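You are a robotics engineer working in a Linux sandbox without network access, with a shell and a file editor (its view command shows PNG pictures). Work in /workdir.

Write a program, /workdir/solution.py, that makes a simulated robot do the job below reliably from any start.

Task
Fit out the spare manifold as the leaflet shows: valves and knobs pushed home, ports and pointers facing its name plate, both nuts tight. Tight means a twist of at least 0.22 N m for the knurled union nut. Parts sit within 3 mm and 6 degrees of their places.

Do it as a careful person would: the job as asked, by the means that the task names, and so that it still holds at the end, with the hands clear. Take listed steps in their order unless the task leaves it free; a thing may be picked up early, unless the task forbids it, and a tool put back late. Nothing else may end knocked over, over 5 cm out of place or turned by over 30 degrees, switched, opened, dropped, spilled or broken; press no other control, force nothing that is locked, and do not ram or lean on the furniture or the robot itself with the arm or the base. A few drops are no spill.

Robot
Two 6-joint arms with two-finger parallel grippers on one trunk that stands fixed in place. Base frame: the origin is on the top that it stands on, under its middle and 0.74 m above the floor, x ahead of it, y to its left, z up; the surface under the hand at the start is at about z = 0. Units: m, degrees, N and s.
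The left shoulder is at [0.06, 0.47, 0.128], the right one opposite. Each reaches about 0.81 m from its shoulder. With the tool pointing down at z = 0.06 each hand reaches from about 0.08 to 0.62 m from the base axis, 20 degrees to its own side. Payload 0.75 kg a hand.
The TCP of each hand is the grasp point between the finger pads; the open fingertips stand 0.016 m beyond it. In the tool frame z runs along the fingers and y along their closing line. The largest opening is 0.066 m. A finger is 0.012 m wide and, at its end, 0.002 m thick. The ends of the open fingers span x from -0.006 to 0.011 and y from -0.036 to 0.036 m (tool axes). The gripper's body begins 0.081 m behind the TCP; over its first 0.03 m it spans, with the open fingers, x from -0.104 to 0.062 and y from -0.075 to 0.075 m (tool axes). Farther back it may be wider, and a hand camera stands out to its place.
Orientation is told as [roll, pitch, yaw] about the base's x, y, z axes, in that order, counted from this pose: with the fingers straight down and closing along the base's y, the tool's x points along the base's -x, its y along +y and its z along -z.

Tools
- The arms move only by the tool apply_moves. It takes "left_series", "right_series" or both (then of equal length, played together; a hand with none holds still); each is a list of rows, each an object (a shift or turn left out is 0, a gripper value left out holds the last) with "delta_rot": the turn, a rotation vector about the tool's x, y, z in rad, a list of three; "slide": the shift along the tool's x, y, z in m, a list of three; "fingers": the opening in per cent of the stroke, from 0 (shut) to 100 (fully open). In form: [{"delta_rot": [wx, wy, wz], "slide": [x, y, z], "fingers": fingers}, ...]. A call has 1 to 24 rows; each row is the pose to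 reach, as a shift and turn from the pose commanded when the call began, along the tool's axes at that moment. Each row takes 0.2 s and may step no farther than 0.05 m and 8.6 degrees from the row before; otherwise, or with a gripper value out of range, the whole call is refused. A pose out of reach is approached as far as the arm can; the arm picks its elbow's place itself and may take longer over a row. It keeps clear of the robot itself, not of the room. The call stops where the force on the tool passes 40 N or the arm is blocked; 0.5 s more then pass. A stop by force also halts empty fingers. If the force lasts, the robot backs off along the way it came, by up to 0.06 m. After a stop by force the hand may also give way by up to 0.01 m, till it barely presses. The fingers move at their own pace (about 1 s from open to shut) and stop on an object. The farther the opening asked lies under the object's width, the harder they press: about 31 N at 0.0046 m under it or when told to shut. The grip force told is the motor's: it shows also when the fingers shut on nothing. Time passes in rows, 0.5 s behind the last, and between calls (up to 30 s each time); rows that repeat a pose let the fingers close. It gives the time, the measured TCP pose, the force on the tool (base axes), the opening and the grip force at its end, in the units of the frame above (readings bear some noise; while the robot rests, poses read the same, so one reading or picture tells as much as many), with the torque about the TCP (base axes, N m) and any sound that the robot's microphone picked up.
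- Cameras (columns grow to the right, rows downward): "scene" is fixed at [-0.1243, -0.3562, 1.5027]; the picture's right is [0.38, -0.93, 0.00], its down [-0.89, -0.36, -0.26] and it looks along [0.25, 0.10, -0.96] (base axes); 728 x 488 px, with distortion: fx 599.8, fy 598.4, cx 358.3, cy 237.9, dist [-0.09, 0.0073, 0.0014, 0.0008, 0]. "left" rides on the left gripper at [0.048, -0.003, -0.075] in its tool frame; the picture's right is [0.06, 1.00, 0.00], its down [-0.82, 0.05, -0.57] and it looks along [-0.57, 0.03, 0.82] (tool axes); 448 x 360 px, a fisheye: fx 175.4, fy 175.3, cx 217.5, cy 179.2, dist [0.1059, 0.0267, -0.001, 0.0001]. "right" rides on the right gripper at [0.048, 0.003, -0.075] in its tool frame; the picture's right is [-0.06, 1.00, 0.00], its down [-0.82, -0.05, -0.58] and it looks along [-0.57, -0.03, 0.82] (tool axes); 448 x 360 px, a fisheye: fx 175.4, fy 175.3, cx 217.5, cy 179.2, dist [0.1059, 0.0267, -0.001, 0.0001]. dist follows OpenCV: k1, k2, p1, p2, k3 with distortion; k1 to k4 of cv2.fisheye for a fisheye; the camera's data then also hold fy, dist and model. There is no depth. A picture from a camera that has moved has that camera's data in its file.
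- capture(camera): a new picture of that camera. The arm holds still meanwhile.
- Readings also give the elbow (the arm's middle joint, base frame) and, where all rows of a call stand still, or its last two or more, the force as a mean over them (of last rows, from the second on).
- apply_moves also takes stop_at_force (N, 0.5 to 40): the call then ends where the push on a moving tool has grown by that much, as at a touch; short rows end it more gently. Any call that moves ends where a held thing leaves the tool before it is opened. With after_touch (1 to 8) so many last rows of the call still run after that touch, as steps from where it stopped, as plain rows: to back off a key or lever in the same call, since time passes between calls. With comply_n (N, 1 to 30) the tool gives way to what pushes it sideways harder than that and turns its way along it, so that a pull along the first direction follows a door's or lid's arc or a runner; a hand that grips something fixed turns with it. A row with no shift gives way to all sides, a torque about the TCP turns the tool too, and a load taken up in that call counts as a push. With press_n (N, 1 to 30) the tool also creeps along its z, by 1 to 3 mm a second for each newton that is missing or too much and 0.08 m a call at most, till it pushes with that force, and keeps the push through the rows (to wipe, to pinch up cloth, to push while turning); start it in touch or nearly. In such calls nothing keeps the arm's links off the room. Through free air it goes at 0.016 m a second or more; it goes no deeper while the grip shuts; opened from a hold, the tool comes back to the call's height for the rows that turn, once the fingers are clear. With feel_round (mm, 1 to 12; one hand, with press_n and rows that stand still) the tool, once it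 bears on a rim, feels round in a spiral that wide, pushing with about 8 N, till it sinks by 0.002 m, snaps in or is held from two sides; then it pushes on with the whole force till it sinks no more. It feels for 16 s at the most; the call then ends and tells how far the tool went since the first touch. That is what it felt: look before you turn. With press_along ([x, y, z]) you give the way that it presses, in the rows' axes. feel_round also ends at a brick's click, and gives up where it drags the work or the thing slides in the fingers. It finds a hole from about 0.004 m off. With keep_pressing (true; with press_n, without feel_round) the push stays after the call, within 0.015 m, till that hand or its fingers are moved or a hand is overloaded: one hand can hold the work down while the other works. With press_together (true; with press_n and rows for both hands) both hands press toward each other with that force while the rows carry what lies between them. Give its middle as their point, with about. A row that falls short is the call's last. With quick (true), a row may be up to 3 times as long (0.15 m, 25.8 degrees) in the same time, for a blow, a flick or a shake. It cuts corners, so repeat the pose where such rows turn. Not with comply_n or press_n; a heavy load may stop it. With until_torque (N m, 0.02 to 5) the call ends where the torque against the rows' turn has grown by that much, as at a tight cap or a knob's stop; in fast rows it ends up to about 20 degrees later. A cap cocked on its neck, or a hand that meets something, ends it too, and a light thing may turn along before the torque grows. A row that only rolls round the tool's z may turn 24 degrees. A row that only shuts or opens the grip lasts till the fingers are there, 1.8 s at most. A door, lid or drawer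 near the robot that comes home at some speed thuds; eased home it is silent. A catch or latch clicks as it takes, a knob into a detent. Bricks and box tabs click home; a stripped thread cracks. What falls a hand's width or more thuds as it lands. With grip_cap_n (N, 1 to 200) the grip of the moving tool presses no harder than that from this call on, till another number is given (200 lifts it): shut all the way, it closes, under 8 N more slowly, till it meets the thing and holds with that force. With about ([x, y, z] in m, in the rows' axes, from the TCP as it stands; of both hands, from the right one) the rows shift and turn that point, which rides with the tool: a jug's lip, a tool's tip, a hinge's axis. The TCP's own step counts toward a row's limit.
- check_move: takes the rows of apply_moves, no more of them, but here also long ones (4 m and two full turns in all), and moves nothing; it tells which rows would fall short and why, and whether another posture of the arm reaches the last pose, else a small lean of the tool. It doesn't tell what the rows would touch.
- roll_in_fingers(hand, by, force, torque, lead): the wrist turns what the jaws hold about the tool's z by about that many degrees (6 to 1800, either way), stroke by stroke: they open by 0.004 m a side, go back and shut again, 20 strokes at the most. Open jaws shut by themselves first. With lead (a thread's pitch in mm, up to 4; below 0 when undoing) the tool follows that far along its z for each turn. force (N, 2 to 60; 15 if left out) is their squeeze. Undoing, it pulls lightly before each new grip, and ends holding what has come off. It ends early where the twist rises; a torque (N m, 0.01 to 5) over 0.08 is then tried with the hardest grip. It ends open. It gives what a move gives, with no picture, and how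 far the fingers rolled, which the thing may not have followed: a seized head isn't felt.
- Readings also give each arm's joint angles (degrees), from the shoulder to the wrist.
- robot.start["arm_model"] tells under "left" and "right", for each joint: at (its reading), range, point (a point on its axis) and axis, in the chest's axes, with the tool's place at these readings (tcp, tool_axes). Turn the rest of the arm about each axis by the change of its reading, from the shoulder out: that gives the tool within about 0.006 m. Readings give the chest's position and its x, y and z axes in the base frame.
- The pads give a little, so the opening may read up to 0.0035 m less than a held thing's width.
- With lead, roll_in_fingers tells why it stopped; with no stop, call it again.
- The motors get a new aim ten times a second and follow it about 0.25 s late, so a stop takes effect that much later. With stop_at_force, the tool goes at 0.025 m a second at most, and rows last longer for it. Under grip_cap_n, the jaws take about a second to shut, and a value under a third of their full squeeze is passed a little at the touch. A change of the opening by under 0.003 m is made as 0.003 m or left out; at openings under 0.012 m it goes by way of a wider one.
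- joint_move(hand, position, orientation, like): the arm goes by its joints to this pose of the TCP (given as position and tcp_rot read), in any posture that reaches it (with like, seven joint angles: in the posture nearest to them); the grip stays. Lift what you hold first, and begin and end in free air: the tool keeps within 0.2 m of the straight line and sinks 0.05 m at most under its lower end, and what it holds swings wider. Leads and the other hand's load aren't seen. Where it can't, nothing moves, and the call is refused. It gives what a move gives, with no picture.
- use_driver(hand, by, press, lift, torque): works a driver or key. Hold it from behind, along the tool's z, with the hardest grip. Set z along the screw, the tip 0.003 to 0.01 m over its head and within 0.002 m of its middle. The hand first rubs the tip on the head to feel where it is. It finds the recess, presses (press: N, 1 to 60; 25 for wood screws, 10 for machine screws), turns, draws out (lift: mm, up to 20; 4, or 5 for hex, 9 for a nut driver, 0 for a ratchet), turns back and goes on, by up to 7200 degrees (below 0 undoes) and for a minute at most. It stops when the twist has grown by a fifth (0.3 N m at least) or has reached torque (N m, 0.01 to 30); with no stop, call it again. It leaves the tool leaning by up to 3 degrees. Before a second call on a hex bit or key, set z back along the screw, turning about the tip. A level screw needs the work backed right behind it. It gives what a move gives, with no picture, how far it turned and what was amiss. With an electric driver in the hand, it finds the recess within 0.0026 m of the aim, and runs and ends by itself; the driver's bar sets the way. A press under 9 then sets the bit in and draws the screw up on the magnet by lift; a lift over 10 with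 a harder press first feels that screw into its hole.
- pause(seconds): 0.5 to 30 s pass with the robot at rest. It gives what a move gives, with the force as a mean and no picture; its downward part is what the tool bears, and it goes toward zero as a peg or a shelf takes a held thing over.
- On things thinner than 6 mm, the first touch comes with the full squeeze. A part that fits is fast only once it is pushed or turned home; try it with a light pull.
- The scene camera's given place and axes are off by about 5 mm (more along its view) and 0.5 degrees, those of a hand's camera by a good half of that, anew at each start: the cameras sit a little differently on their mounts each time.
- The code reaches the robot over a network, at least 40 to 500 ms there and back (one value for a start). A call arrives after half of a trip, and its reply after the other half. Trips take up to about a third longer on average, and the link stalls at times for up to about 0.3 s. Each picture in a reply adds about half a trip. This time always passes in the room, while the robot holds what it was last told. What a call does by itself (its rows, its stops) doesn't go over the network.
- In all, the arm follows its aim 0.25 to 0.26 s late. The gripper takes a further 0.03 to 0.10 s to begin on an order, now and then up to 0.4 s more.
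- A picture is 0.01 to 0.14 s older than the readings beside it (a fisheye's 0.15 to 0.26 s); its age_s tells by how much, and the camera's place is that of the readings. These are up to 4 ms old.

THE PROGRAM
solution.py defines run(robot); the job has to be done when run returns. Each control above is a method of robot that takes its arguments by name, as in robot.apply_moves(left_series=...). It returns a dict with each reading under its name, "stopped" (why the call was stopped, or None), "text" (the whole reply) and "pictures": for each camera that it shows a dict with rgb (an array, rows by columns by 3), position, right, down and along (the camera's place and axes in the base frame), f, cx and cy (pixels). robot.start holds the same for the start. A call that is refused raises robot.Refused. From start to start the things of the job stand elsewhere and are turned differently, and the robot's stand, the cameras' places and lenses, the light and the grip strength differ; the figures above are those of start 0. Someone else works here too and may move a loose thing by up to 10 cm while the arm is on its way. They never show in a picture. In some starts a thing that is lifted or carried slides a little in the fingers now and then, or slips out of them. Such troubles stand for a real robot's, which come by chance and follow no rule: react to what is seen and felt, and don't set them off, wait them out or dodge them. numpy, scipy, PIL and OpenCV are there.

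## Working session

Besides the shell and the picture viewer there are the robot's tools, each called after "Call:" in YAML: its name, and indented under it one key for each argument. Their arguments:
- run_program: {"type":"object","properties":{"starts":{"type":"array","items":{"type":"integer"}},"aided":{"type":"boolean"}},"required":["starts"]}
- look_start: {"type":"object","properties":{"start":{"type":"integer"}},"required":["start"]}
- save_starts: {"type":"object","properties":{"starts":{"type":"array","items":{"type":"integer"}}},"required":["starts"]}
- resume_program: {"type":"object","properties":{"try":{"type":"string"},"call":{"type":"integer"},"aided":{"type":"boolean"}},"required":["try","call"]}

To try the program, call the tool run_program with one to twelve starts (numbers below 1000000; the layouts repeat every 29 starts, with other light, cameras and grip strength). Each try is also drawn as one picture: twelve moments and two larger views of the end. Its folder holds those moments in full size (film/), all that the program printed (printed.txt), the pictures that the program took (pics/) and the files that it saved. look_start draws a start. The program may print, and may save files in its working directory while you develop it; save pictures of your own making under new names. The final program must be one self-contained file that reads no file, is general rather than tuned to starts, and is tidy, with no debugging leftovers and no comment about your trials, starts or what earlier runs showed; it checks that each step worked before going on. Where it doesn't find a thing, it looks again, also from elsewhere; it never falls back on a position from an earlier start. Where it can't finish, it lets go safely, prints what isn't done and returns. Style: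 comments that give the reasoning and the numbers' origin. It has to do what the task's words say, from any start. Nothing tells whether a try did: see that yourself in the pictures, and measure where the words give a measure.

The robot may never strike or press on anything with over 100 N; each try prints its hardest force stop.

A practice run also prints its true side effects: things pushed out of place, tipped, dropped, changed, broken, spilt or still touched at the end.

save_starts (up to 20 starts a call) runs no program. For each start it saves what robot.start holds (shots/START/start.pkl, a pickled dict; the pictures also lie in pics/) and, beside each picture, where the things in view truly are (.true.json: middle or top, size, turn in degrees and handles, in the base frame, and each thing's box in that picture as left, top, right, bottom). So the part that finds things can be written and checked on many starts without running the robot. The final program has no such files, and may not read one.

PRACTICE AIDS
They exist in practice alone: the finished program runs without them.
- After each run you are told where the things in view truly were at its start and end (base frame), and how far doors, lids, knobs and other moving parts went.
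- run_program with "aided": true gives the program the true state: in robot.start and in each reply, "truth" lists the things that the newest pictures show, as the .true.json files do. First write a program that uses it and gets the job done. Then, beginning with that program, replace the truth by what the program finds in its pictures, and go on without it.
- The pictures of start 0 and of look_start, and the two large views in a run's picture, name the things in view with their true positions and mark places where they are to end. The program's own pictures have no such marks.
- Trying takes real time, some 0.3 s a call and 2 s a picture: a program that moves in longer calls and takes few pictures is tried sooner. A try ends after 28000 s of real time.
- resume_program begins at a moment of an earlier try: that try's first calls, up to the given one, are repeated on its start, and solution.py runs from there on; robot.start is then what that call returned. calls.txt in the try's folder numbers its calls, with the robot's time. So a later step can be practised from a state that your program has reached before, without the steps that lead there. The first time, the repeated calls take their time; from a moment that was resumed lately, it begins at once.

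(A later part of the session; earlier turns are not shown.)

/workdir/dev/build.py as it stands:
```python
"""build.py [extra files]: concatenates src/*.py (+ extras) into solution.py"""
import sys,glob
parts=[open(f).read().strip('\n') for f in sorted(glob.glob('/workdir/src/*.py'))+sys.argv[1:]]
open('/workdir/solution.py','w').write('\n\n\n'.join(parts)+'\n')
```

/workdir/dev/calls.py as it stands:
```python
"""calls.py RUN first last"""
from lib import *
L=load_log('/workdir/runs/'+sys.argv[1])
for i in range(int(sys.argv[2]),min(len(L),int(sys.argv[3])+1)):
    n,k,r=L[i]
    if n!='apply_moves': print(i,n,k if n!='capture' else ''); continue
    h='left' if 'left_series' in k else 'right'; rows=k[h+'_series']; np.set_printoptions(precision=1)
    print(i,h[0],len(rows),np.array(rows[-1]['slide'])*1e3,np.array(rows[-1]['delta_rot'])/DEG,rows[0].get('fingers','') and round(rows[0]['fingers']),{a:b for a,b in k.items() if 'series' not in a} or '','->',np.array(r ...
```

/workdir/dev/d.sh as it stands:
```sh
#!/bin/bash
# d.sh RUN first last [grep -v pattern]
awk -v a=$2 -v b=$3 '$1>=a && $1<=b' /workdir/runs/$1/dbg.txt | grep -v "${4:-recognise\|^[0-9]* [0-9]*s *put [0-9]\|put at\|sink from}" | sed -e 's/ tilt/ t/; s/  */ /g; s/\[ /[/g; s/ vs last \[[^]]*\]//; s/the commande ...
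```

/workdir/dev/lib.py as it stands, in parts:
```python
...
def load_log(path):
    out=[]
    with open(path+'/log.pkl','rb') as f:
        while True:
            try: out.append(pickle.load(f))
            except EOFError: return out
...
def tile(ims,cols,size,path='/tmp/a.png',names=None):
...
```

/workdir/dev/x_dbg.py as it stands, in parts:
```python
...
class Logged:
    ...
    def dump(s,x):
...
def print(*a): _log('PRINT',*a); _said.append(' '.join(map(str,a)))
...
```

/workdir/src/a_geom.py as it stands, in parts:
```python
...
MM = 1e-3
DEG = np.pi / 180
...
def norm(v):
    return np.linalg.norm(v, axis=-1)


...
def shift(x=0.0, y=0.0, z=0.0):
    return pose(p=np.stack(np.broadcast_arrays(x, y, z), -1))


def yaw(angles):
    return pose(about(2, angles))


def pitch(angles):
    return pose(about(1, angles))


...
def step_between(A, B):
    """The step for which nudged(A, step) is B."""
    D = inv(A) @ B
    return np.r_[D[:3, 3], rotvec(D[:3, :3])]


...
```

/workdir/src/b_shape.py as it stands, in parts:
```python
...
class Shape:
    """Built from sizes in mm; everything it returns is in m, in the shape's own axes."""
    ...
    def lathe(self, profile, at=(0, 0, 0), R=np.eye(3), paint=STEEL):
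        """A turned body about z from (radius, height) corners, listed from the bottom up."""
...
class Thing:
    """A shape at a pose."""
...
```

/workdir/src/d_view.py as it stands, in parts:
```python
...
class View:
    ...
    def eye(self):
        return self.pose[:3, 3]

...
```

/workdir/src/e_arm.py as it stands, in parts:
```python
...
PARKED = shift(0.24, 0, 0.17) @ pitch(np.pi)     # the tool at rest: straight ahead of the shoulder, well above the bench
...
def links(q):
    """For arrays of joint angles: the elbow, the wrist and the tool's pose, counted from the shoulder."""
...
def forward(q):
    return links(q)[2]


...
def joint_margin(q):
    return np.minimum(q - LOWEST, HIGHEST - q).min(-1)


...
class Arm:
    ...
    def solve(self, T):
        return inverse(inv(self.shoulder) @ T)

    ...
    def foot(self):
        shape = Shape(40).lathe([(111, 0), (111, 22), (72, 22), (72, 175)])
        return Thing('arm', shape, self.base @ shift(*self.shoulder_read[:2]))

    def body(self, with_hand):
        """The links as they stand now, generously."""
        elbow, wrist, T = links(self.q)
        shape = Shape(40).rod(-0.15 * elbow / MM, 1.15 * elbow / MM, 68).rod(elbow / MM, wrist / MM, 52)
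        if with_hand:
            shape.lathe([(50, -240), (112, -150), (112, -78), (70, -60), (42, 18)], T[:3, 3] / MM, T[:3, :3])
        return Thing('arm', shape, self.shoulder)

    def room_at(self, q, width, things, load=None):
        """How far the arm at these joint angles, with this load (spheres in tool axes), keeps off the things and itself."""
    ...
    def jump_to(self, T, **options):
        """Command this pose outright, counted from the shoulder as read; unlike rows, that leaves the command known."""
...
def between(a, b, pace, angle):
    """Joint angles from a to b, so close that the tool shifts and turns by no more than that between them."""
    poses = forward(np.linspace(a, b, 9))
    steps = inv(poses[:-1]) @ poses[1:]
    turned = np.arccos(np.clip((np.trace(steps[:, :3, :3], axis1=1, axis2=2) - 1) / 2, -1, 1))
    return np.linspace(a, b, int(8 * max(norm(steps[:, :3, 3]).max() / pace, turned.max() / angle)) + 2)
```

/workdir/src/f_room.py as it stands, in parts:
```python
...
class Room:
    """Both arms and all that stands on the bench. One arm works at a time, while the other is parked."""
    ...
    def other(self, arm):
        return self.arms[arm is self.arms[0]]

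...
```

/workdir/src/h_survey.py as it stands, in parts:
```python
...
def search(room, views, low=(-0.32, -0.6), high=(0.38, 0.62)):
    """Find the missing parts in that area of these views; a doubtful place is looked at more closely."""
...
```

```bash
cd /workdir/dev; W=165 ./d.sh 020_start0 205 218; python calls.py 020_start0 210 217 q; echo; W=165 ./d.sh 020_start2 196 212 'xx'; echo; W=165 ./d.sh 020_start10 66 180 | grep -v "held\|closed in" | head -60
```

```text
205 anchor moved [-0.2 0.1 1.1] in 1.0 s
207 examine valve 3 z65.8 xy [-0.3 0.3] valve[-18.7 -31.7 105. ] t1 hd179 s1.30(e0.68) axerr[0.3 0.4 0. ] tt1 dh0 2
207 == fasten valve 3 turned -0.8 True
207 == bring valve 4
209 take right valve[-77. -458.3 15.2] t90 hd-45 s1.49(e0.83) err[-1. -1.3 0.2] tt90 ty-45 band [0. 0. 14.] lean 60 cost 0.9 toolz [0.3 0.4 -0.9]
211 last look valve[-77. -457.9 15.1] t90 hd-45 s1.60(e0.83) err[-1. -0.9 0.1] tt90 ty-45
217 PRINT valve 4: the fingers met something
217 == bring valve 4
210 r 11 [-13.1  23.8  46.2] [ 30.  -25.2  53.4] 70  -> [ 187.  -565.2   76.4] F [ 5.1 -7.9  0. ] Tz 0.16 w 0.046   [ -59.2  -19.6  144.6   18.4   72.6 -127. ]
211 capture 
212 r 5 [-1.1 -1.1 23.4] [ 0.1 -0.2  0.2]   -> [ 192.2 -556.5   59.4] F [ 1.3 -1.5  5.1] Tz 0.21 w 0.046   [ -56.8  -18.9  147.8   20.1   66.9 -127. ]
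213 r 5 [ 0.5 -0.8  0.2] [0.2 0.1 0. ]   -> [ 192.2 -557.2   57.2] F [ 1.9 -2.2  2.7] Tz 0.17 w 0.046   [ -56.9  -18.4  147.9   20.1   66.6 -127. ]
214 r 6 [-1.   2.2 34.7] [-1.1 -0.6 -0.1]   -> [ 190.2 -552.6   54.4] F [-4.4  4.8 -1.9] Tz -0.14 w 0.046   [ -54.1  -17.7  147.8   18.    66.6 -127.6]
215 r 7 [-0.7  0.   1.4] [ 0. -0. -0.]   -> [ 193.5 -555.1   56.8] F [-0.2 -0.5  6.7] Tz 0.11 w 0.046   [ -53.2  -17.4  146.8   17.6   67.1 -127.6]
216 r 7 [-0.7  0.   1.4] [ 0. -0. -0.]   -> [ 192.7 -553.6   56.8] F [ 3.1 -1.9  4. ] Tz 0.16 w 0.046   [ -52.2  -17.4  146.7   16.9   67.3 -127.4]
217 r 7 [  1.1   1.  -61.3] [0.7 0.5 0.3]   -> [ 185.7 -574.8  108.2] F [ 2.3 -2.2 -7. ] Tz -0.01 w 0.046   [ -57.1  -21.2  138.3   14.3   80.6 -127.3]

197 recognise valve[89.8 -438.3 14.4] t90 hd155 s1.47(e0.79) err[-0.2 -1.3 -0.6] tt90 ty155
197 take right valve[89.8 -438.3 14.4] t90 hd155 s1.42(e0.79) err[-0.2 -1.3 -0.6] tt90 ty155 band [0. 0. 14.] lean 60 cost 0.6 toolz [-0.2 -0.5 -0.9]
200 LOSE valve[89.8 -438.3 14.4] t90 hd155 s1.42(e0.79) err[-61.2 41.7 -0.6] tt90 ty-159
206 recognise valve[151.7 -480.4 14.3] t90 hd-159 s1.39(e0.78) err[0.7 -0.4 -0.7] tt90 ty-159
206 search done; missing [] cpu 32
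206 PRINT valve 4: a valve was not where it had been seen
206 == bring valve 4
208 recognise valve[151.5 -480.9 14.4] t90 hd-159 s1.42(e0.78) err[0.5 -0.9 -0.6] tt90 ty-159
208 take right valve[151.5 -480.9 14.4] t90 hd-159 s1.39(e0.78) err[0.5 -0.9 -0.6] tt90 ty-159 band [0. 0. 14.] lean 60 cost 0.7 toolz [0.2 -0.5 -0.9]
210 last look valve[151.9 -481.1 14.6] t89 hd-159 s1.11(e0.65) err[0.9 -1.1 -0.4] tt90 ty-159
212 closed in [1.3 -0.5 -0.3 0.2 0.1 -0. ] q [-9. 16.3 115.8 -41.2 38.8 91.2]

74 sunk False [0.2 0.6 6.9] F [3.2 2.8 10.3] w28.3
85 sunk False [0.1 0.9 7.1] F [-0.5 1.9 7.7] w28.3
96 sunk False [0.7 -0.6 7.6] F [-0.9 -7. 11.6] w28.3
108 sunk False [0. 2.1 7. ] F [0.5 2.8 9.2] w28.3
120 sunk False [1.7 0.8 7.1] F [-0.4 0.5 7. ] w28.3
131 sunk False [-0.5 1.1 12.5] F [0.8 -1.9 11.6] w28.3
142 sunk False [0.8 -0.9 13. ] F [2.7 -6.1 13.5] w28.3
153 sunk False [1.2 -0.2 14.9] F [3. -3. 14.] w28.3
154 PRINT valve 1: the valve did not go down into its place
154 == put aside
155 STAGE
161 sunk True [0.6 -1.4 -2.2] F [-3.6 -13.3 2.8] w28.3
163 == bring valve 1
170 LOSE valve[-233.9 103.2 46.1] t3 hd-138 s1.25(e0.72) err[35.1 -9.8 31.1] tt90 ty-101
179 STOPPED stopped in row 7 (left hand): the force on the tool passed its limit at 46 N (the readings are from after the stop); 
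179 PRINT valve 1: the left arm was stopped on its way
179 == search again
180 anchor moved [0. -0. -0.] in 0.8 s
```

```bash
cd /workdir/dev; export OMP_NUM_THREADS=1; W=175 ./d.sh 020_start10 54 100 'recog\|put [0-9]'; python - <<'E'
from lib import *
L=load_log('/workdir/runs/020_start0')
print(L[214][2]['text'][:900])
print([k for k in L[214][2] if not k.startswith(('left','right'))])
E
```

```text
54 take right valve[169.7 -296.1 20. ] t91 hd-100 s1.25(e0.72) err[-0.3 -0.1 -1. ] tt90 ty-99 band [0. 0. 14.] lean 60 cost 0.5 toolz [0.5 -0.3 -0.8]
56 last look valve[170.4 -297.3 20.2] t91 hd-100 s1.46(e0.78) err[0.4 -1.3 -0.8] tt90 ty-99
60 closed in [-0.3 -0.5 0.1 0.1 -0.2 -0.3] q [34.5 20.9 109.4 -45.3 44.5 -107.3]
63 held w23.8 vs plan [-0.5 0. -0.5 0.1 -0.8 -0.1] valve[169.3 -296.4 69.6] t90 hd-100 s1.16(e0.61) err[-0.7 -0.4 0.6] tt90 ty-98
66 held w23.8 vs plan [-0.6 -0. -0.3 0.2 -1.2 -0.3] valve[-19.6 95.8 140.5] t1 hd180 s1.26(e0.65) axerr[-0.6 0.4 0.5] tt0 dh-1
69 held w28.3 vs plan [-0.4 -0.2 -0.4 0.3 -0.5 -0.4] valve[-18.8 96.1 130.6] t1 hd180 s1.01(e0.51) axerr[-0.8 1.1 -0.4] tt1 dh-0
71 sink from [-0.8 -0.9 18.6] q [53.6 29.3 89.7 74.5 44.1 -100.7]
74 sunk False [0.2 0.6 6.9] F [3.2 2.8 10.3] w28.3
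77 held w28.3 vs plan [-0.4 -0.1 -1.2 0.3 -1.9 -0.4] valve[-18. 93.6 137.5] t1 hd-180 s1.00(e0.51) axerr[0. -0.8 0.5] tt1 dh-1
81 held w28.3 vs plan [-0.4 -0.2 -0.3 0.3 -0.6 -0.4] valve[-18.8 98.1 132.4] t1 hd-180 s1.18(e0.60) axerr[-0.8 0.8 -0.6] tt1 dh-1
82 sink from [1. -0.2 19.8] q [53.5 29.3 89.4 74.2 44.1 -100.8]
85 sunk False [0.1 0.9 7.1] F [-0.5 1.9 7.7] w28.3
88 held w28.3 vs plan [-0.3 -0.1 -1. 0.3 -0.9 -0.5] valve[-17.8 95.7 141.4] t0 hd180 s1.02(e0.52) axerr[0.2 -0.3 -0.6] tt1 dh-0
92 held w28.3 vs plan [-0.3 -0.2 -0.8 0.3 -0.3 -0.5] valve[-18.6 96.3 131.3] t1 hd-180 s1.03(e0.52) axerr[0.4 -0.1 -0.7] tt1 dh-1
93 sink from [0.5 -0.3 18.8] q [53.6 29.7 89. 74.3 44.2 -100.5]
96 sunk False [0.7 -0.6 7.6] F [-0.9 -7. 11.6] w28.3
99 held w28.3 vs plan [-0.2 -0.1 -1.2 0.3 -1.1 -0.5] valve[-18.8 95.5 137.7] t0 hd-180 s0.99(e0.50) axerr[0.2 -0.8 -0.3] tt1 dh-1
t: 330.9
left_position: [0.2969, 0.4719, 0.3008]
left_tcp_rot: [0.7, -1.1, -0.9]
left_contact_force: [-0.3, -1.0, 0.0]
left_ft_torque: [0.0, 0.01, 0.01]
left_width: 0.0659
left_finger_force: 0.0
left_joint angles: [0.1, -22.1, 0.0, 98.2, -0.7, 102.9, -0.9]
left_elbow: [0.0019, 0.4701, 0.428]
right_position: [0.1902, -0.5526, 0.0544]
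right_tcp_rot: [5.9, -21.9, 62.7]
right_contact_force: [-4.4, 4.8, -1.9]
right_ft_torque: [-0.08, -0.13, -0.14]
right_width: 0.046
right_finger_force: 0.0
right_joint angles: [-54.1, -17.7, 0.0, 147.8, 18.0, 66.6, -127.6]
right_elbow: [0.0399, -0.442, 0.4319]
right hand out of reach, approached as far as the arm can: row 2 (row 2: the arm would meet the robot's body; short by 0.002 m and 9.0 degrees)
right joints allow a turn about the tool's z of: [10.0, 0.0]
chest position: [-0.0, -0.0, 0.1281]
chest axes: [[1.0, 0.0, 0.0], [0.0, 1.0, 0.0], [0.0, 0.0, 1.0]]
['stopped', 'text', 't', 'chest position', 'chest axes', 'truth', 'pictures']
```

```bash
cd /workdir/dev; export OMP_NUM_THREADS=1; W=150 ./d.sh 020_start5 285 420 'recog\|put [0-9]\|closed in\|sink from' | awk '!/held/ || n++%2==0' | head -48
```

```text
287 take left knob[-50.4 184.2 16.2] t91 hd-169 s1.17(e0.49) err[0.6 0.2 0.2] tt91 ty-172 band [0. 0. 7.] lean 60 cost 0.9 toolz [-0.2 -0.6 -0.8]
291 last look knob[-50.7 184.3 16.1] t91 hd-170 s1.29(e0.48) err[0.3 0.3 0.1] tt91 ty-172
296 held w27.4 vs plan [0.2 -0.2 -1.8 -0.1 0.8 -0.2] knob[-51.2 184.6 66.2] t92 hd-170 s1.78(e0.65) err[0.8 0.6 1.2] tt91 ty-173
303 held w27.4 vs plan [0.1 -0. -2.1 -0.1 -0.7 0.2] knob[3.2 26.7 168.5] t1 hd-60 s1.67(e0.60) axerr[-0.9 1.7 0.5] tt1 dh1
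307 sunk False [-0.2 -0.2 6.9] F [-0.8 2.9 8.4] w27.4
312 held w27.4 vs plan [0. -0.2 -2. -0.2 -0.8 0.3] knob[2. 26.3 168.4] t0 hd-75 s1.74(e0.62) axerr[-0. 1.3 0.4] tt1 dh0
316 sunk False [0.2 -0.5 6.6] F [1.3 -0.1 8.5] w27.4
322 held w27.4 vs plan [0.2 -0.2 -2. -0.1 0.4 0.4] knob[1.8 27. 167.3] t1 hd-75 s1.62(e0.57) axerr[-0.2 2. 0.3] tt1 dh0
326 sunk False [0.8 -0.2 11.6] F [3.3 0.1 11.1] w27.4
331 held w27.4 vs plan [0.1 -0. -2.1 0.3 -0.4 0.2] knob[2.9 27.9 168.2] t0 hd-60 s1.61(e0.58) axerr[-0. 0.9 0.2] tt0 dh-0
336 sunk False [-0. -0.3 5.3] F [2.7 -2.5 6.4] w27.4
343 held w27.4 vs plan [0.1 -0.1 -2. 0.2 -0.6 0.4] knob[1.5 25.9 171.2] t0 hd-75 s1.64(e0.59) axerr[-0.5 0.9 0.2] tt1 dh-0
347 sunk False [0.1 -0.8 12.7] F [2.1 -1.1 11.3] w27.4
353 held w27.4 vs plan [0.1 -0.2 -2.1 0.1 -0.3 0.5] knob[1.5 26.5 168. ] t1 hd-75 s1.68(e0.60) axerr[-0.5 1.6 0. ] tt1 dh-0
358 sunk False [0.8 -0.2 6.3] F [-2.7 5.9 7.3] w27.4
365 held w27.4 vs plan [-0.1 -0.1 -1.9 0.3 -0.7 0.4] knob[1.2 26.7 168.6] t0 hd-75 s1.69(e0.60) axerr[-0.8 0.7 0.6] tt1 dh0
369 sunk False [0.8 -1.1 13.2] F [3.6 -1.8 13.1] w27.4
376 held w27.4 vs plan [-0. -0.1 -1.9 0.4 -0.7 0.4] knob[1.3 26.3 168.8] t0 hd-75 s1.70(e0.61) axerr[-0.7 1.3 -0.2] tt1 dh-0
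380 sunk False [1.4 -1. 14.7] F [5.1 -3.3 14.6] w27.4
381 PRINT knob 2: the knob did not go down into its place
381 == put aside
382 STAGE
385 held w27.4 vs plan [0.3 -0. -2.1 0.6 1.6 0.1] knob[-167.6 208.7 30. ] t3 hd-93 s2.03(e0.73) axerr[-0.5 1.7 -0. ] tt2 dh-0
387 sunk True [-0.5 0.8 0.2] F [-4.5 4.3 5.9] w27.4
389 == bring knob 2
393 LOSE knob[-164.3 206.2 19.2] t1 hd-93 s1.17(e0.49) axerr[-0.2 0.2 -0.8] tt0 dh-1
419 search done; missing ['knob'] cpu 56
419 PRINT knob 2: a knob was not where it had been seen
419 == search again
```

```bash
cd /workdir/dev; export OMP_NUM_THREADS=1; W=150 ./d.sh 020_start12 104 230 'put [0-9]\|closed in\|sink from' | head -42; python calls.py 020_start12 227 230 q; python calls.py 020_start10 176 180 q
```

```text
104 recognise valve[38.3 -279.6 19.3] t90 hd66 s1.31(e0.74) err[0.3 -0.6 -1.7] tt90 ty66
104 take right valve[38.3 -279.6 19.3] t90 hd66 s1.12(e0.70) err[0.3 -0.6 -1.7] tt90 ty66 band [0. 0. 14.] lean 60 cost 1.0 toolz [-0.4 0.4 -0.8]
106 last look valve[38.5 -279.8 19.7] t90 hd66 s1.18(e0.66) err[0.5 -0.8 -1.3] tt90 ty66
111 held w24.1 vs plan [-0.2 -0.1 -1.3 0.1 -0.7 0.1] valve[37.9 -280. 70.1] t90 hd66 s1.11(e0.59) err[-0.1 -1. 0.1] tt90 ty106
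115 held w24.1 vs plan [-0.1 -0.3 -1.1 0.2 -0.7 -0.1] valve[-21.1 33.1 137.6] t1 hd-180 s1.13(e0.58) axerr[-0.1 0.8 -0.4] tt1 dh-1
118 held w28.3 vs plan [-0.2 -0.3 -0.9 0.2 -0.9 -0.2] valve[-19. 32. 131.5] t0 hd-180 s1.00(e0.51) axerr[0. 0.7 -0.5] tt1 dh-1
122 sunk True [-0.3 0.9 2.6] F [1.7 4. 6.5] w28.3
131 examine valve 2 z75.1 xy [0.1 0.3] valve[-18.6 31.6 114.1] t1 hd-180 s1.12(e0.59) axerr[0.4 -0.3 0.1] tt1 dh0 3
131 PRINT valve 2: the valve 2 does not sit right
131 == bring valve 2
133 recognise valve[-16.9 32.9 39.1] t0 hd-180 s0.14(e0.19) axerr[2.1 1. -74.9] tt1 dh0
135 recognise valve[-17.1 32.6 39.2] t1 hd178 s0.11(e0.15) axerr[1.9 0.1 -74.8] tt1 dh-2
135 LOSE valve[-18.6 31.6 114.1] t1 hd-180 s1.12(e0.70) axerr[0.4 -0.3 0.1] tt1 dh0
141 recognise valve[75.8 88.1 39. ] t1 hd37 s0.66(e0.43) axerr[61. -19. -66.] tt0 dh-142
141 recognise valve[53.8 67.7 39.3] t178 hd87 s0.77(e0.49) err[72.8 -28.3 -65.7] tt0 ty-91
141 recognise valve[65.1 68.3 15. ] t90 hd-113 s0.64(e0.41) err[84.1 -27.7 -90. ] tt0 ty-91
141 recognise valve[42.5 86.4 39. ] t179 hd127 s0.96(e0.57) err[61.5 -9.6 -66. ] tt0 ty-91
141 recognise valve[85.1 103.2 22.2] t77 hd76 s0.85(e0.54) err[104.1 7.2 -82.8] tt0 ty-91
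141 recognise valve[96.5 -107.5 39. ] t179 hd-139 s0.28(e0.22) err[-25.5 28.5 24. ] tt90 ty-67
141 recognise valve[60.7 79. 39.5] t176 hd-152 s0.82(e0.55) err[79.7 -17. -65.5] tt0 ty-91
141 recognise valve[47.9 65.7 44.2] t178 hd86 s0.69(e0.43) err[66.9 -30.3 -60.8] tt0 ty-91
141 recognise valve[83.2 -81.7 16.1] t93 hd137 s0.07(e0.07) err[-38.8 54.3 1.1] tt90 ty-67
141 recognise valve[90.3 -97.5 39.4] t7 hd-173 s0.26(e0.22) err[-31.7 38.5 24.4] tt90 ty-67
147 recognise valve[45.4 92.4 46.9] t172 hd101 s0.03(e0.11) err[64.4 -3.6 -58.1] tt0 ty-91
151 recognise valve[59.1 111.9 16.5] t84 hd125 s0.00(e0.05) err[78.1 15.9 -88.5] tt0 ty-91
155 recognise valve[52.9 86.3 36.4] t11 hd71 s0.04(e0.15) axerr[46.9 -27.1 -68.6] tt0 dh-108
159 recognise valve[54.8 81.7 34.8] t4 hd-98 s0.02(e0.10) axerr[57.7 4.6 -70.2] tt0 dh83
159 search done; missing ['valve'] cpu 36
159 PRINT valve 2: a valve was not where it had been seen
159 == search again
203 recognise valve[124.6 227.7 43.6] t171 hd174 s0.04(e0.12) err[143.6 131.7 -61.4] tt0 ty-91
203 recognise valve[51.6 546.4 38.9] t1 hd83 s0.12(e0.23) axerr[49.4 432. -66.1] tt0 dh-96
203 recognise valve[51.7 570.8 39. ] t1 hd83 s0.10(e0.21) axerr[49.5 456.5 -66. ] tt0 dh-96
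203 recognise valve[299.5 357.5 38.3] t178 hd160 s0.07(e0.11) err[318.5 261.5 -66.7] tt0 ty-91
203 recognise valve[51.6 599.1 39. ] t1 hd83 s0.07(e0.20) axerr[49.5 484.8 -66. ] tt0 dh-96
203 recognise valve[-334.6 565.6 13.3] t91 hd90 s0.98(e0.52) err[-315.6 469.6 -91.7] tt0 ty-91
203 recognise valve[-242.3 -426.3 36.5] t90 hd46 s0.15(e0.11) err[-386.3 24.7 21.5] tt90 ty-6
203 recognise valve[-210.4 514.6 39.2] t94 hd60 s0.07(e0.04) err[-191.4 418.6 -65.8] tt0 ty-91
203 recognise valve[-298.3 -280.6 36.4] t90 hd151 s0.48(e0.29) err[-276.3 -311.6 -75.6] tt6 ty-90
203 recognise valve[-351.2 -375.6 15.3] t90 hd90 s0.71(e0.44) err[-495.2 75.4 0.3] tt90 ty-6
208 recognise valve[-336.2 568.9 13. ] t92 hd90 s0.14(e0.19) err[-317.2 472.9 -92. ] tt0 ty-91
213 recognise valve[-355.7 -370.3 15.6] t90 hd90 s0.16(e0.27) err[-499.7 80.7 0.6] tt90 ty-6
227 r 19 [  92.4 -159.2    5.1] [-14.7  11.3  -0.1] 100  -> [ 228.7 -544.5  256.7] F [ 2.2 -5.   6.9] Tz 0.12 w 0.0661   [-42.6 -57.5 132.7  18.2  72.2  48.8]
228 capture 
229 r 23 [ 90.3 -60.1  12.6] [ 14.7  16.3 -56. ] 100  -> [  79.5 -614.   317.2] F [ 6.4 -3.9 -8.6] Tz -0.52 w 0.0661   [-175.   -52.5  132.4   62.9  125.3  -14.8]
230 capture 
176 l 11 [ 101.3  309.8 -264.7] [ -8.3 -25.9   1. ] 100  -> [  1.1 157.7 420.6] F [ 0.7  0.2 -8.5] Tz -0.19 w 0.0659   [121.    3.7  54.  -42.7 125.6  -1.2]
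177 l 24 [  32.7 -135.6  214.7] [  -1.5   83.8 -121.1] 100  -> [ 17.  166.9 167.1] F [  1.2 -12.4   1.4] Tz -0.14 w 0.0659   [ 83.2   5.3 101.7  23.3  97.4 128.3]
178 l 7 [-22.5 -29.5  -4.5] [-13.   18.  -46.9] 100  -> [ 53.5 166.5 154.7] F [  4.2 -10.   -0.5] Tz -0.18 w 0.0659   [ 67.6   3.  112.1  37.6  90.5 160.1]
179 l 7 [ 22.8 -92.8  91.4] [1.1 0.8 0.3] 100  -> [ 36.7 183.8  40.7] F [ 4.9 -6.2  4.8] Tz -0.25 w 0.0654 stopped in row 7 (left hand): the force on the tool passed its limit at 46 N (the readings are from after the stop); the commanded pose is now the measured one  [ 68.9  14.1 124.5  40.8  73.3 148.7]
180 joint_move {'hand': 'left', 'position': [0.03740244081373188, 0.18180871721043074, 0.04555745719244686], 'orientation': [43.690390351640275, -14.587602580214893, 97.21169536141821], 'like': [68.9, 14.1, 0.0, 124.5, 40.8, 73.3, 148.7]}
```

```bash
cd /workdir/dev; export OMP_NUM_THREADS=1; W=150 ./d.sh 020_start10 163 182 'xx' | head -20; python - <<'E'
from lib import *
L=load_log('/workdir/runs/020_start10')
ims=[];names=[]
ims.append(L[0][2]['pictures']['scene']['rgb'][150:,100:560,::-1]); names.append('scene')
for i in range(165,186):
    if L[i][0]=='capture':
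        p=list(L[i][2]['pictures'].values())[0]['rgb']; ims.append((255*(p[...,::-1]/255.)**.7).astype(np.uint8)); names.append(i)
tile(ims[:6],3,(480,380),names=names)
E
```

```text
163 == bring valve 1
166 recognise valve[-236.4 103.3 39. ] t0 hd-135 s0.20(e0.17) err[9.6 4.3 3. ] tt20 ty-48
170 recognise valve[-236.4 103.3 39.1] t0 hd-134 s0.07(e0.09) err[32.6 -9.7 24.1] tt90 ty-101
170 LOSE valve[-233.9 103.2 46.1] t3 hd-138 s1.25(e0.72) err[35.1 -9.8 31.1] tt90 ty-101
179 STOPPED stopped in row 7 (left hand): the force on the tool passed its limit at 46 N (the readings are from after the stop); 
179 PRINT valve 1: the left arm was stopped on its way
179 == search again
180 anchor moved [0. -0. -0.] in 0.8 s
```

View /tmp/a.png

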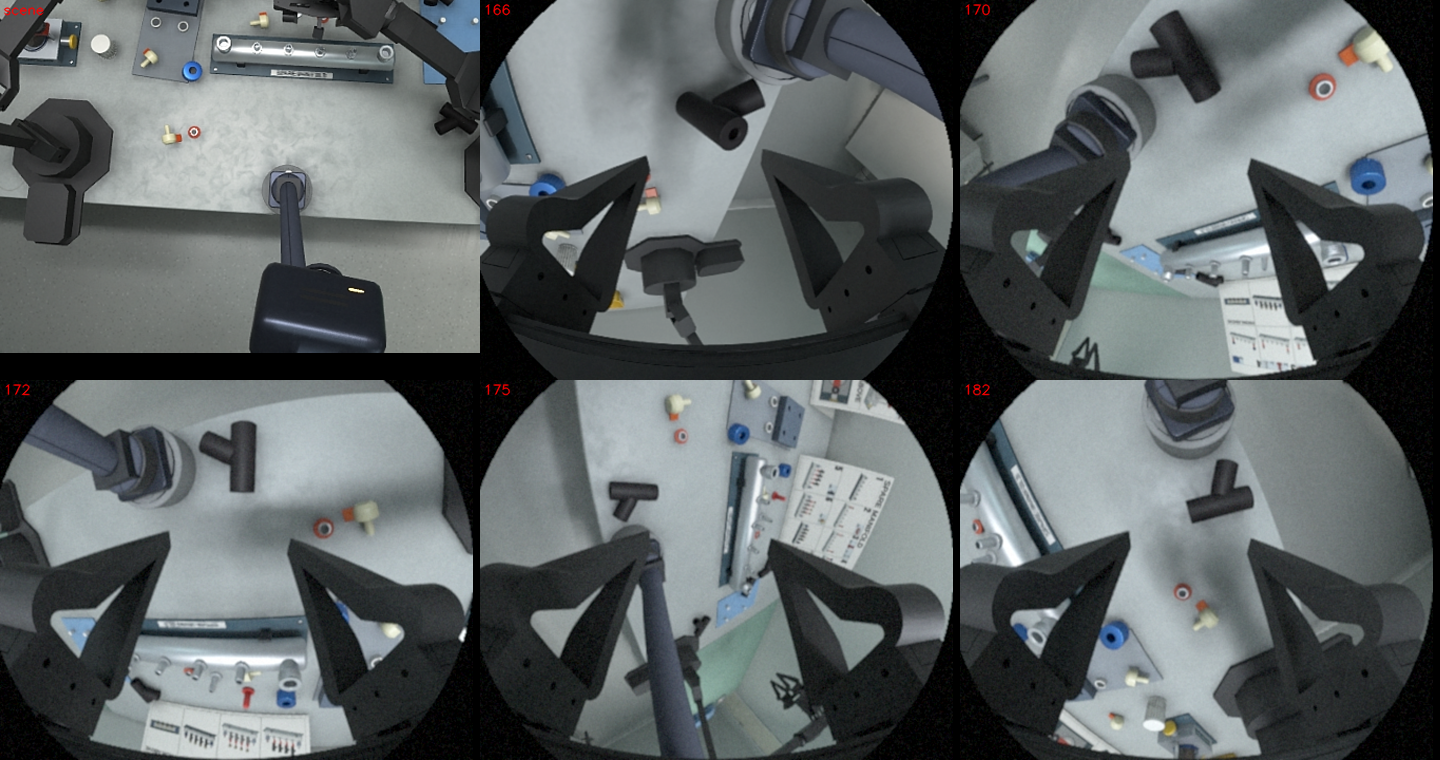

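```bash
cd /workdir/dev; export OMP_NUM_THREADS=1; cat > x_probe.py <<'E'
import pickle
def run(robot):
    room=Room(robot); rng=np.random.default_rng(int(abs(robot.start['left_position'][1])*1e4)); out=[]
    for a in room.arms: a.jump_to(PARKED)
    mast = Thing('mast', Shape(20).lathe([(50, 0), (50, 45), (36, 70), (36, 900)]), np.eye(4))
    for a in room.arms:
        fixed=[mast]+[b.foot() for b in room.arms]+[room.other(a).body(True)]
        n=0
        while n<260:
            near=n%3
            c=(np.array([0,0,0]) if near==0 else a.shoulder_read*(1,1,0)); r=rng.uniform(.05,.3); h=rng.uniform(-1.9,1.9)
            T=shift(*(c+(r*np.cos(h),r*np.sin(h),rng.uniform(.02,.3) if rng.random()<.4 else .025)))@yaw(rng.uniform(-3.14,3.14))@pitch(np.pi-rng.uniform(0,65)*DEG)@yaw(rng.uniform(-3.14,3.14))
            q=a.solve(T)
            if joint_margin(q)<0: continue
            s=a.room_at(q,.046,fixed)
            wide=[Thing(t.kind,t.shape,t.pose) for t in fixed]
            if s<-.008 or s>=.0199 and rng.random()<.85: continue
            qs=between(a.q,q,.12,25*DEG)
            if len(qs)>24 or a.room_at(qs[:-1],.046,fixed).min()<s: continue
            steps=[step_between(a.aim,P) for P in forward(qs[1:])]
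            rows=[{'slide':x[:3].tolist(),'delta_rot':x[3:].tolist()} for x in steps]; rows[0]['fingers']=70
            try: t=robot.check_move(**{a.name+'_series':rows})['text']
            except robot.Refused as e: t='REF '+str(e)
            out.append((a.name,q,s,len(rows),t)); n+=1
    pickle.dump(out,open('probe.pkl','wb'))
E
cd ..; python dev/build.py dev/x_probe.py
```

```text
(no output)
```

Call:
run_program:
  starts: [0,1,2]

```text
start 0: the program ran to its end; ended at 46 s after 522 calls; force stops 0; side effects: none; picture: runs/021_start0/film.png
truly, at the start (base frame, m): centring ring middle [0.174, 0.233, 0.006], turned -80.0 degrees; hose nipple middle [0.201, -0.023, 0.01], turned -122.0 degrees; centring ring middle [0.275, 0.083, 0.007], turned 16.0 degrees; blanking plug middle [0.085, 0.103, 0.02], turned -26.0 degrees; manifold y valve middle [0.069, -0.17, 0.015], turned 123.0 degrees; cream stem knob middle [0.124, 0.162, 0.012], turned -118.0 degrees; manifold y valve middle [0.204, -0.577, 0.015], turned -45.0 degrees; cream stem knob middle [0.389, 0.33, 0.012], turned 123.0 degrees; manifold y valve middle [0.207, -0.201, 0.018], turned 165.0 degrees; cream stem knob middle [0.507, 0.038, 0.012], turned 167.0 degrees; manifold y valve middle [0.362, -0.586, 0.015], turned -92.0 degrees; cream stem knob middle [0.172, -0.099, 0.012], turned 115.0 degrees; knurled union nut middle [0.338, -0.183, 0.016], turned 8.0 degrees; knurled union nut middle [0.44, -0.037, 0.013], turned 34.0 degrees; fittings board middle [0.335, 0.17, 0.015], turned -90.0 degrees; valve board middle [0.335, -0.435, 0.011], turned -90.0 degrees
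truly, at the end (base frame, m): centring ring middle [0.174, 0.233, 0.006], turned -80.0 degrees; hose nipple middle [0.201, -0.023, 0.01], turned -122.0 degrees; centring ring middle [0.275, 0.083, 0.007], turned 16.0 degrees; blanking plug middle [0.085, 0.103, 0.02], turned -26.0 degrees; manifold y valve middle [0.069, -0.17, 0.015], turned 123.0 degrees; cream stem knob middle [0.124, 0.162, 0.012], turned -118.0 degrees; manifold y valve middle [0.204, -0.577, 0.015], turned -45.0 degrees; cream stem knob middle [0.389, 0.33, 0.012], turned 123.0 degrees; manifold y valve middle [0.207, -0.201, 0.018], turned 165.0 degrees; cream stem knob middle [0.507, 0.038, 0.012], turned 167.0 degrees; manifold y valve middle [0.362, -0.586, 0.015], turned -92.0 degrees; cream stem knob middle [0.172, -0.099, 0.012], turned 115.0 degrees; knurled union nut middle [0.338, -0.183, 0.016], turned 8.0 degrees; knurled union nut middle [0.44, -0.037, 0.013], turned 34.0 degrees; black thumb nut middle [0.285, 0.494, 0.124], turned -90.0 degrees; black thumb nut middle [0.285, 0.406, 0.124], turned -90.0 degrees

start 1: the program ran to its end; ended at 37 s after 522 calls; force stops 0; side effects: none; picture: runs/021_start1/film.png
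truly, at the start (base frame, m): centring ring middle [0.446, 0.125, 0.006], turned -123.0 degrees; hose nipple middle [0.441, 0.386, 0.02], turned -38.0 degrees; centring ring middle [0.064, 0.143, 0.006], turned 67.0 degrees; blanking plug middle [0.432, 0.041, 0.02], turned -124.0 degrees; manifold y valve middle [0.389, -0.082, 0.015], turned 146.0 degrees; cream stem knob middle [0.205, 0.059, 0.012], turned 136.0 degrees; manifold y valve middle [0.354, -0.39, 0.021], turned 106.0 degrees; cream stem knob middle [0.229, 0.202, 0.013], turned 89.0 degrees; manifold y valve middle [0.226, -0.063, 0.018], turned 167.0 degrees; cream stem knob middle [0.303, 0.257, 0.019], turned -29.0 degrees; manifold y valve middle [0.339, -0.248, 0.021], turned 0.0 degrees; cream stem knob middle [0.192, 0.314, 0.012], turned 177.0 degrees; knurled union nut middle [0.081, 0.287, 0.013], turned 98.0 degrees; knurled union nut middle [0.376, 0.112, 0.013], turned 132.0 degrees; fittings board middle [0.335, 0.27, 0.015], turned -90.0 degrees; new cartridge middle [0.275, 0.4, 0.028], turned -90.0 degrees
truly, at the end (base frame, m): centring ring middle [0.446, 0.125, 0.006], turned -123.0 degrees; hose nipple middle [0.441, 0.386, 0.02], turned -38.0 degrees; centring ring middle [0.064, 0.143, 0.006], turned 67.0 degrees; blanking plug middle [0.432, 0.041, 0.02], turned -124.0 degrees; manifold y valve middle [0.389, -0.082, 0.015], turned 146.0 degrees; cream stem knob middle [0.205, 0.059, 0.012], turned 136.0 degrees; manifold y valve middle [0.354, -0.39, 0.021], turned 106.0 degrees; cream stem knob middle [0.229, 0.202, 0.013], turned 89.0 degrees; manifold y valve middle [0.226, -0.063, 0.018], turned 167.0 degrees; cream stem knob middle [0.303, 0.257, 0.019], turned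 -29.0 degrees; manifold y valve middle [0.339, -0.248, 0.021], turned 0.0 degrees; cream stem knob middle [0.192, 0.314, 0.012], turned 177.0 degrees; knurled union nut middle [0.081, 0.287, 0.013], turned 98.0 degrees; knurled union nut middle [0.376, 0.112, 0.013], turned 132.0 degrees; black thumb nut middle [0.285, 0.506, 0.124], turned -90.0 degrees; red clamp bar middle [0.285, 0.55, 0.109], turned -90.0 degrees

start 2: the program ran to its end; ended at 53 s after 522 calls; force stops 0; side effects: none; picture: runs/021_start2/film.png
truly, at the start (base frame, m): centring ring middle [0.155, 0.042, 0.006], turned -135.0 degrees; hose nipple middle [0.373, 0.006, 0.02], turned -116.0 degrees; centring ring middle [0.261, 0.165, 0.012], turned 131.0 degrees; blanking plug middle [0.203, -0.032, 0.02], turned 79.0 degrees; manifold y valve middle [0.37, -0.557, 0.015], turned 155.0 degrees; cream stem knob middle [0.484, 0.048, 0.012], turned -39.0 degrees; manifold y valve middle [0.253, -0.521, 0.016], turned -109.0 degrees; cream stem knob middle [0.355, -0.149, 0.015], turned 73.0 degrees; manifold y valve middle [0.451, -0.175, 0.015], turned 139.0 degrees; cream stem knob middle [0.38, -0.066, 0.012], turned -73.0 degrees; manifold y valve middle [0.433, -0.41, 0.018], turned 11.0 degrees; cream stem knob middle [0.13, -0.163, 0.013], turned -113.0 degrees; knurled union nut middle [0.4, 0.29, 0.013], turned 142.0 degrees; knurled union nut middle [0.128, -0.043, 0.013], turned 88.0 degrees; fittings board middle [0.346, 0.167, 0.015], turned -90.0 degrees; valve board middle [0.304, -0.416, 0.011], turned -88.0 degrees
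truly, at the end (base frame, m): centring ring middle [0.155, 0.042, 0.006], turned -135.0 degrees; hose nipple middle [0.373, 0.006, 0.02], turned -116.0 degrees; centring ring middle [0.261, 0.165, 0.012], turned 131.0 degrees; blanking plug middle [0.203, -0.032, 0.02], turned 79.0 degrees; manifold y valve middle [0.37, -0.557, 0.015], turned 155.0 degrees; cream stem knob middle [0.484, 0.048, 0.012], turned -39.0 degrees; manifold y valve middle [0.253, -0.521, 0.016], turned -109.0 degrees; cream stem knob middle [0.355, -0.149, 0.015], turned 73.0 degrees; manifold y valve middle [0.451, -0.175, 0.015], turned 139.0 degrees; cream stem knob middle [0.38, -0.066, 0.012], turned -73.0 degrees; manifold y valve middle [0.433, -0.41, 0.018], turned 11.0 degrees; cream stem knob middle [0.13, -0.163, 0.013], turned -113.0 degrees; knurled union nut middle [0.4, 0.29, 0.013], turned 142.0 degrees; knurled union nut middle [0.128, -0.043, 0.013], turned 88.0 degrees; black thumb nut middle [0.285, 0.494, 0.124], turned -90.0 degrees; black thumb nut middle [0.285, 0.406, 0.124], turned -90.0 degrees
```

```bash
cd /workdir/dev; export OMP_NUM_THREADS=1; python - <<'E'
from lib import *
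import re,collections
D=sum((pickle.load(open(f,'rb')) for f in glob.glob('/workdir/runs/021_start*/probe.pkl')),[])
c=collections.Counter(re.sub(r'[-\d.]+|left|right','#',d[4])[:150] for d in D)
for k,v in c.most_common(8): print(v,repr(k))
print([d[4] for d in D if 'meet' in d[4]][:2])
E
```

```text
1138 'every row is in reach'
161 "# hand would fall short: row # (row #: the arm would meet the robot's body; short by # m and # degrees; no clear posture reaches the last pose from he"
65 '# hand would fall short: row # (row #: joint # at its end (# is at the shoulder); short by # m and # degrees; another posture of the arm reaches the l'
59 '# hand would fall short: row #, # (row #: joint # at its end (# is at the shoulder); short by # m and # degrees; another posture of the arm reaches th'
46 '# hand would fall short: row #, #, # (row #: joint # at its end (# is at the shoulder); short by # m and # degrees; another posture of the arm reaches'
19 '# hand would fall short: row #, #, #, # (row #: joint # at its end (# is at the shoulder); short by # m and # degrees; another posture of the arm reac'
15 "# hand would fall short: row #, # (row #: the arm would meet the robot's body; short by # m and # degrees; no clear posture reaches the last pose from"
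14 '# hand would fall short: row #, #, #, #, # (row #: joint # at its end (# is at the shoulder); short by # m and # degrees; another posture of the arm r'
["left hand would fall short: row 8 (row 8: the arm would meet the robot's body; short by 0.025 m and 6.0 degrees; no clear posture reaches the last pose from here)", "left hand would fall short: row 5 (row 5: the arm would meet the robot's body; short by 0.01 m and 4.0 degrees; no clear posture reaches the last pose from here; it does with the tool turned by [3.0, 10.0, 10.0] degrees about the base axes)"]
```

```bash
cd /workdir/dev; export OMP_NUM_THREADS=1; cat > /tmp/pr.py <<'E'
import sys; sys.path.insert(0,'/workdir/dev')
from lib import *
import re,collections
D=sum((pickle.load(open(f,'rb')) for f in glob.glob('/workdir/runs/021_start*/probe.pkl')),[])
print(collections.Counter(re.search(r'joint (\d)',d[4])[1] for d in D if 'at its end' in d[4]))
J=[d for d in D if 'at its end' in d[4]]
for d in J[:6]: print(np.round(d[1]/DEG),d[3],d[4][27:110])
D=[d for d in D if 'at its end' not in d[4]]
q=np.array([d[1] for d in D]); bad=np.array(['meet' in d[4] for d in D]); side=np.array([1 if d[0]=='left' else -1 for d in D]); s=np.array([d[2] for d in D])
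el,wr,T=links(q); sh=np.c_[np.full(len(q),.06),.47*side,np.full(len(q),.1281)]
tcp=T[:,:3,3]+sh; mast=norm(tcp[:,:2])<norm(tcp[:,:2]-sh[:,:2])
for name,m in(('mast',mast),('base',~mast)):
    print(name,m.sum(),bad[m].sum())
    for lo in range(-8,20,4): k=m&(s>=lo*MM)&(s<(lo+4)*MM-1e-5); print('  s',lo,k.sum(),bad[k].sum())
    k=m&(s>.0199); print('  s20',k.sum(),bad[k].sum())
E
python /tmp/pr.py
```

```text
Counter({'6': 227, '4': 2, '2': 2, '5': 1})
[-117.    1.  145.   11.   73.  143.] 11  row 8, 9, 10, 11 (row 8: joint 6 at its end (1 is at the shoulder); short by 0.012
[-100.   12.  133.   72.   46.  145.] 14  row 10, 11, 12, 13, 14 (row 10: joint 6 at its end (1 is at the shoulder); short b
[-81.  17. 127. 114.  22. 149.] 15  row 10, 11, 12, 13, 14, 15 (row 10: joint 6 at its end (1 is at the shoulder); sho
[-85.  21. 105. -14.  70. 142.] 10  row 9, 10 (row 9: joint 6 at its end (1 is at the shoulder); short by 0.014 m and 
[-66.  16. 126. -26.  86. 140.] 9  row 9 (row 9: joint 6 at its end (1 is at the shoulder); short by 0.011 m and 61.0
[  51.   -4.  138.    0.   48. -161.] 9  row 8, 9 (row 8: joint 6 at its end (1 is at the shoulder); short by 0.006 m and 4
mast 421 12
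  s -8 58 5
  s -4 98 3
  s 0 72 3
  s 4 115 1
  s 8 30 0
  s 12 11 0
  s 16 5 0
  s20 31 0
base 907 175
  s -8 147 48
  s -4 212 58
  s 0 204 39
  s 4 201 23
  s 8 53 6
  s 12 17 0
  s 16 12 1
  s20 59 0
```

```bash
cd /workdir/dev; export OMP_NUM_THREADS=1; cat >> /tmp/pr.py <<'E'
import matplotlib; matplotlib.use('Agg'); import matplotlib.pyplot as plt
fig,ax=plt.subplots(2,4,figsize=(17,8))
for row,(m,c) in enumerate(((~mast,sh*(1,1,0)),(mast,sh*0))):
    for a,z in zip(ax[row],(0,-.06,-.11,-.2)):
        P=tcp+z*T[:,:3,2]-c; r=norm(P[:,:2])
        a.plot(r[m&~bad]*1e3,P[m&~bad,2]*1e3,'g.',ms=3); a.plot(r[m&bad]*1e3,P[m&bad,2]*1e3,'r.',ms=4); a.set_title(str(z)); a.grid()
plt.tight_layout(); plt.savefig('/tmp/a.png',dpi=80)
E
python /tmp/pr.py >/dev/null
```

```text
Traceback (most recent call last):
  File "/tmp/pr.py", line 16, in <module>
    import matplotlib; matplotlib.use('Agg'); import matplotlib.pyplot as plt
    ^^^^^^^^^^^^^^^^^
ModuleNotFoundError: No module named 'matplotlib'
```

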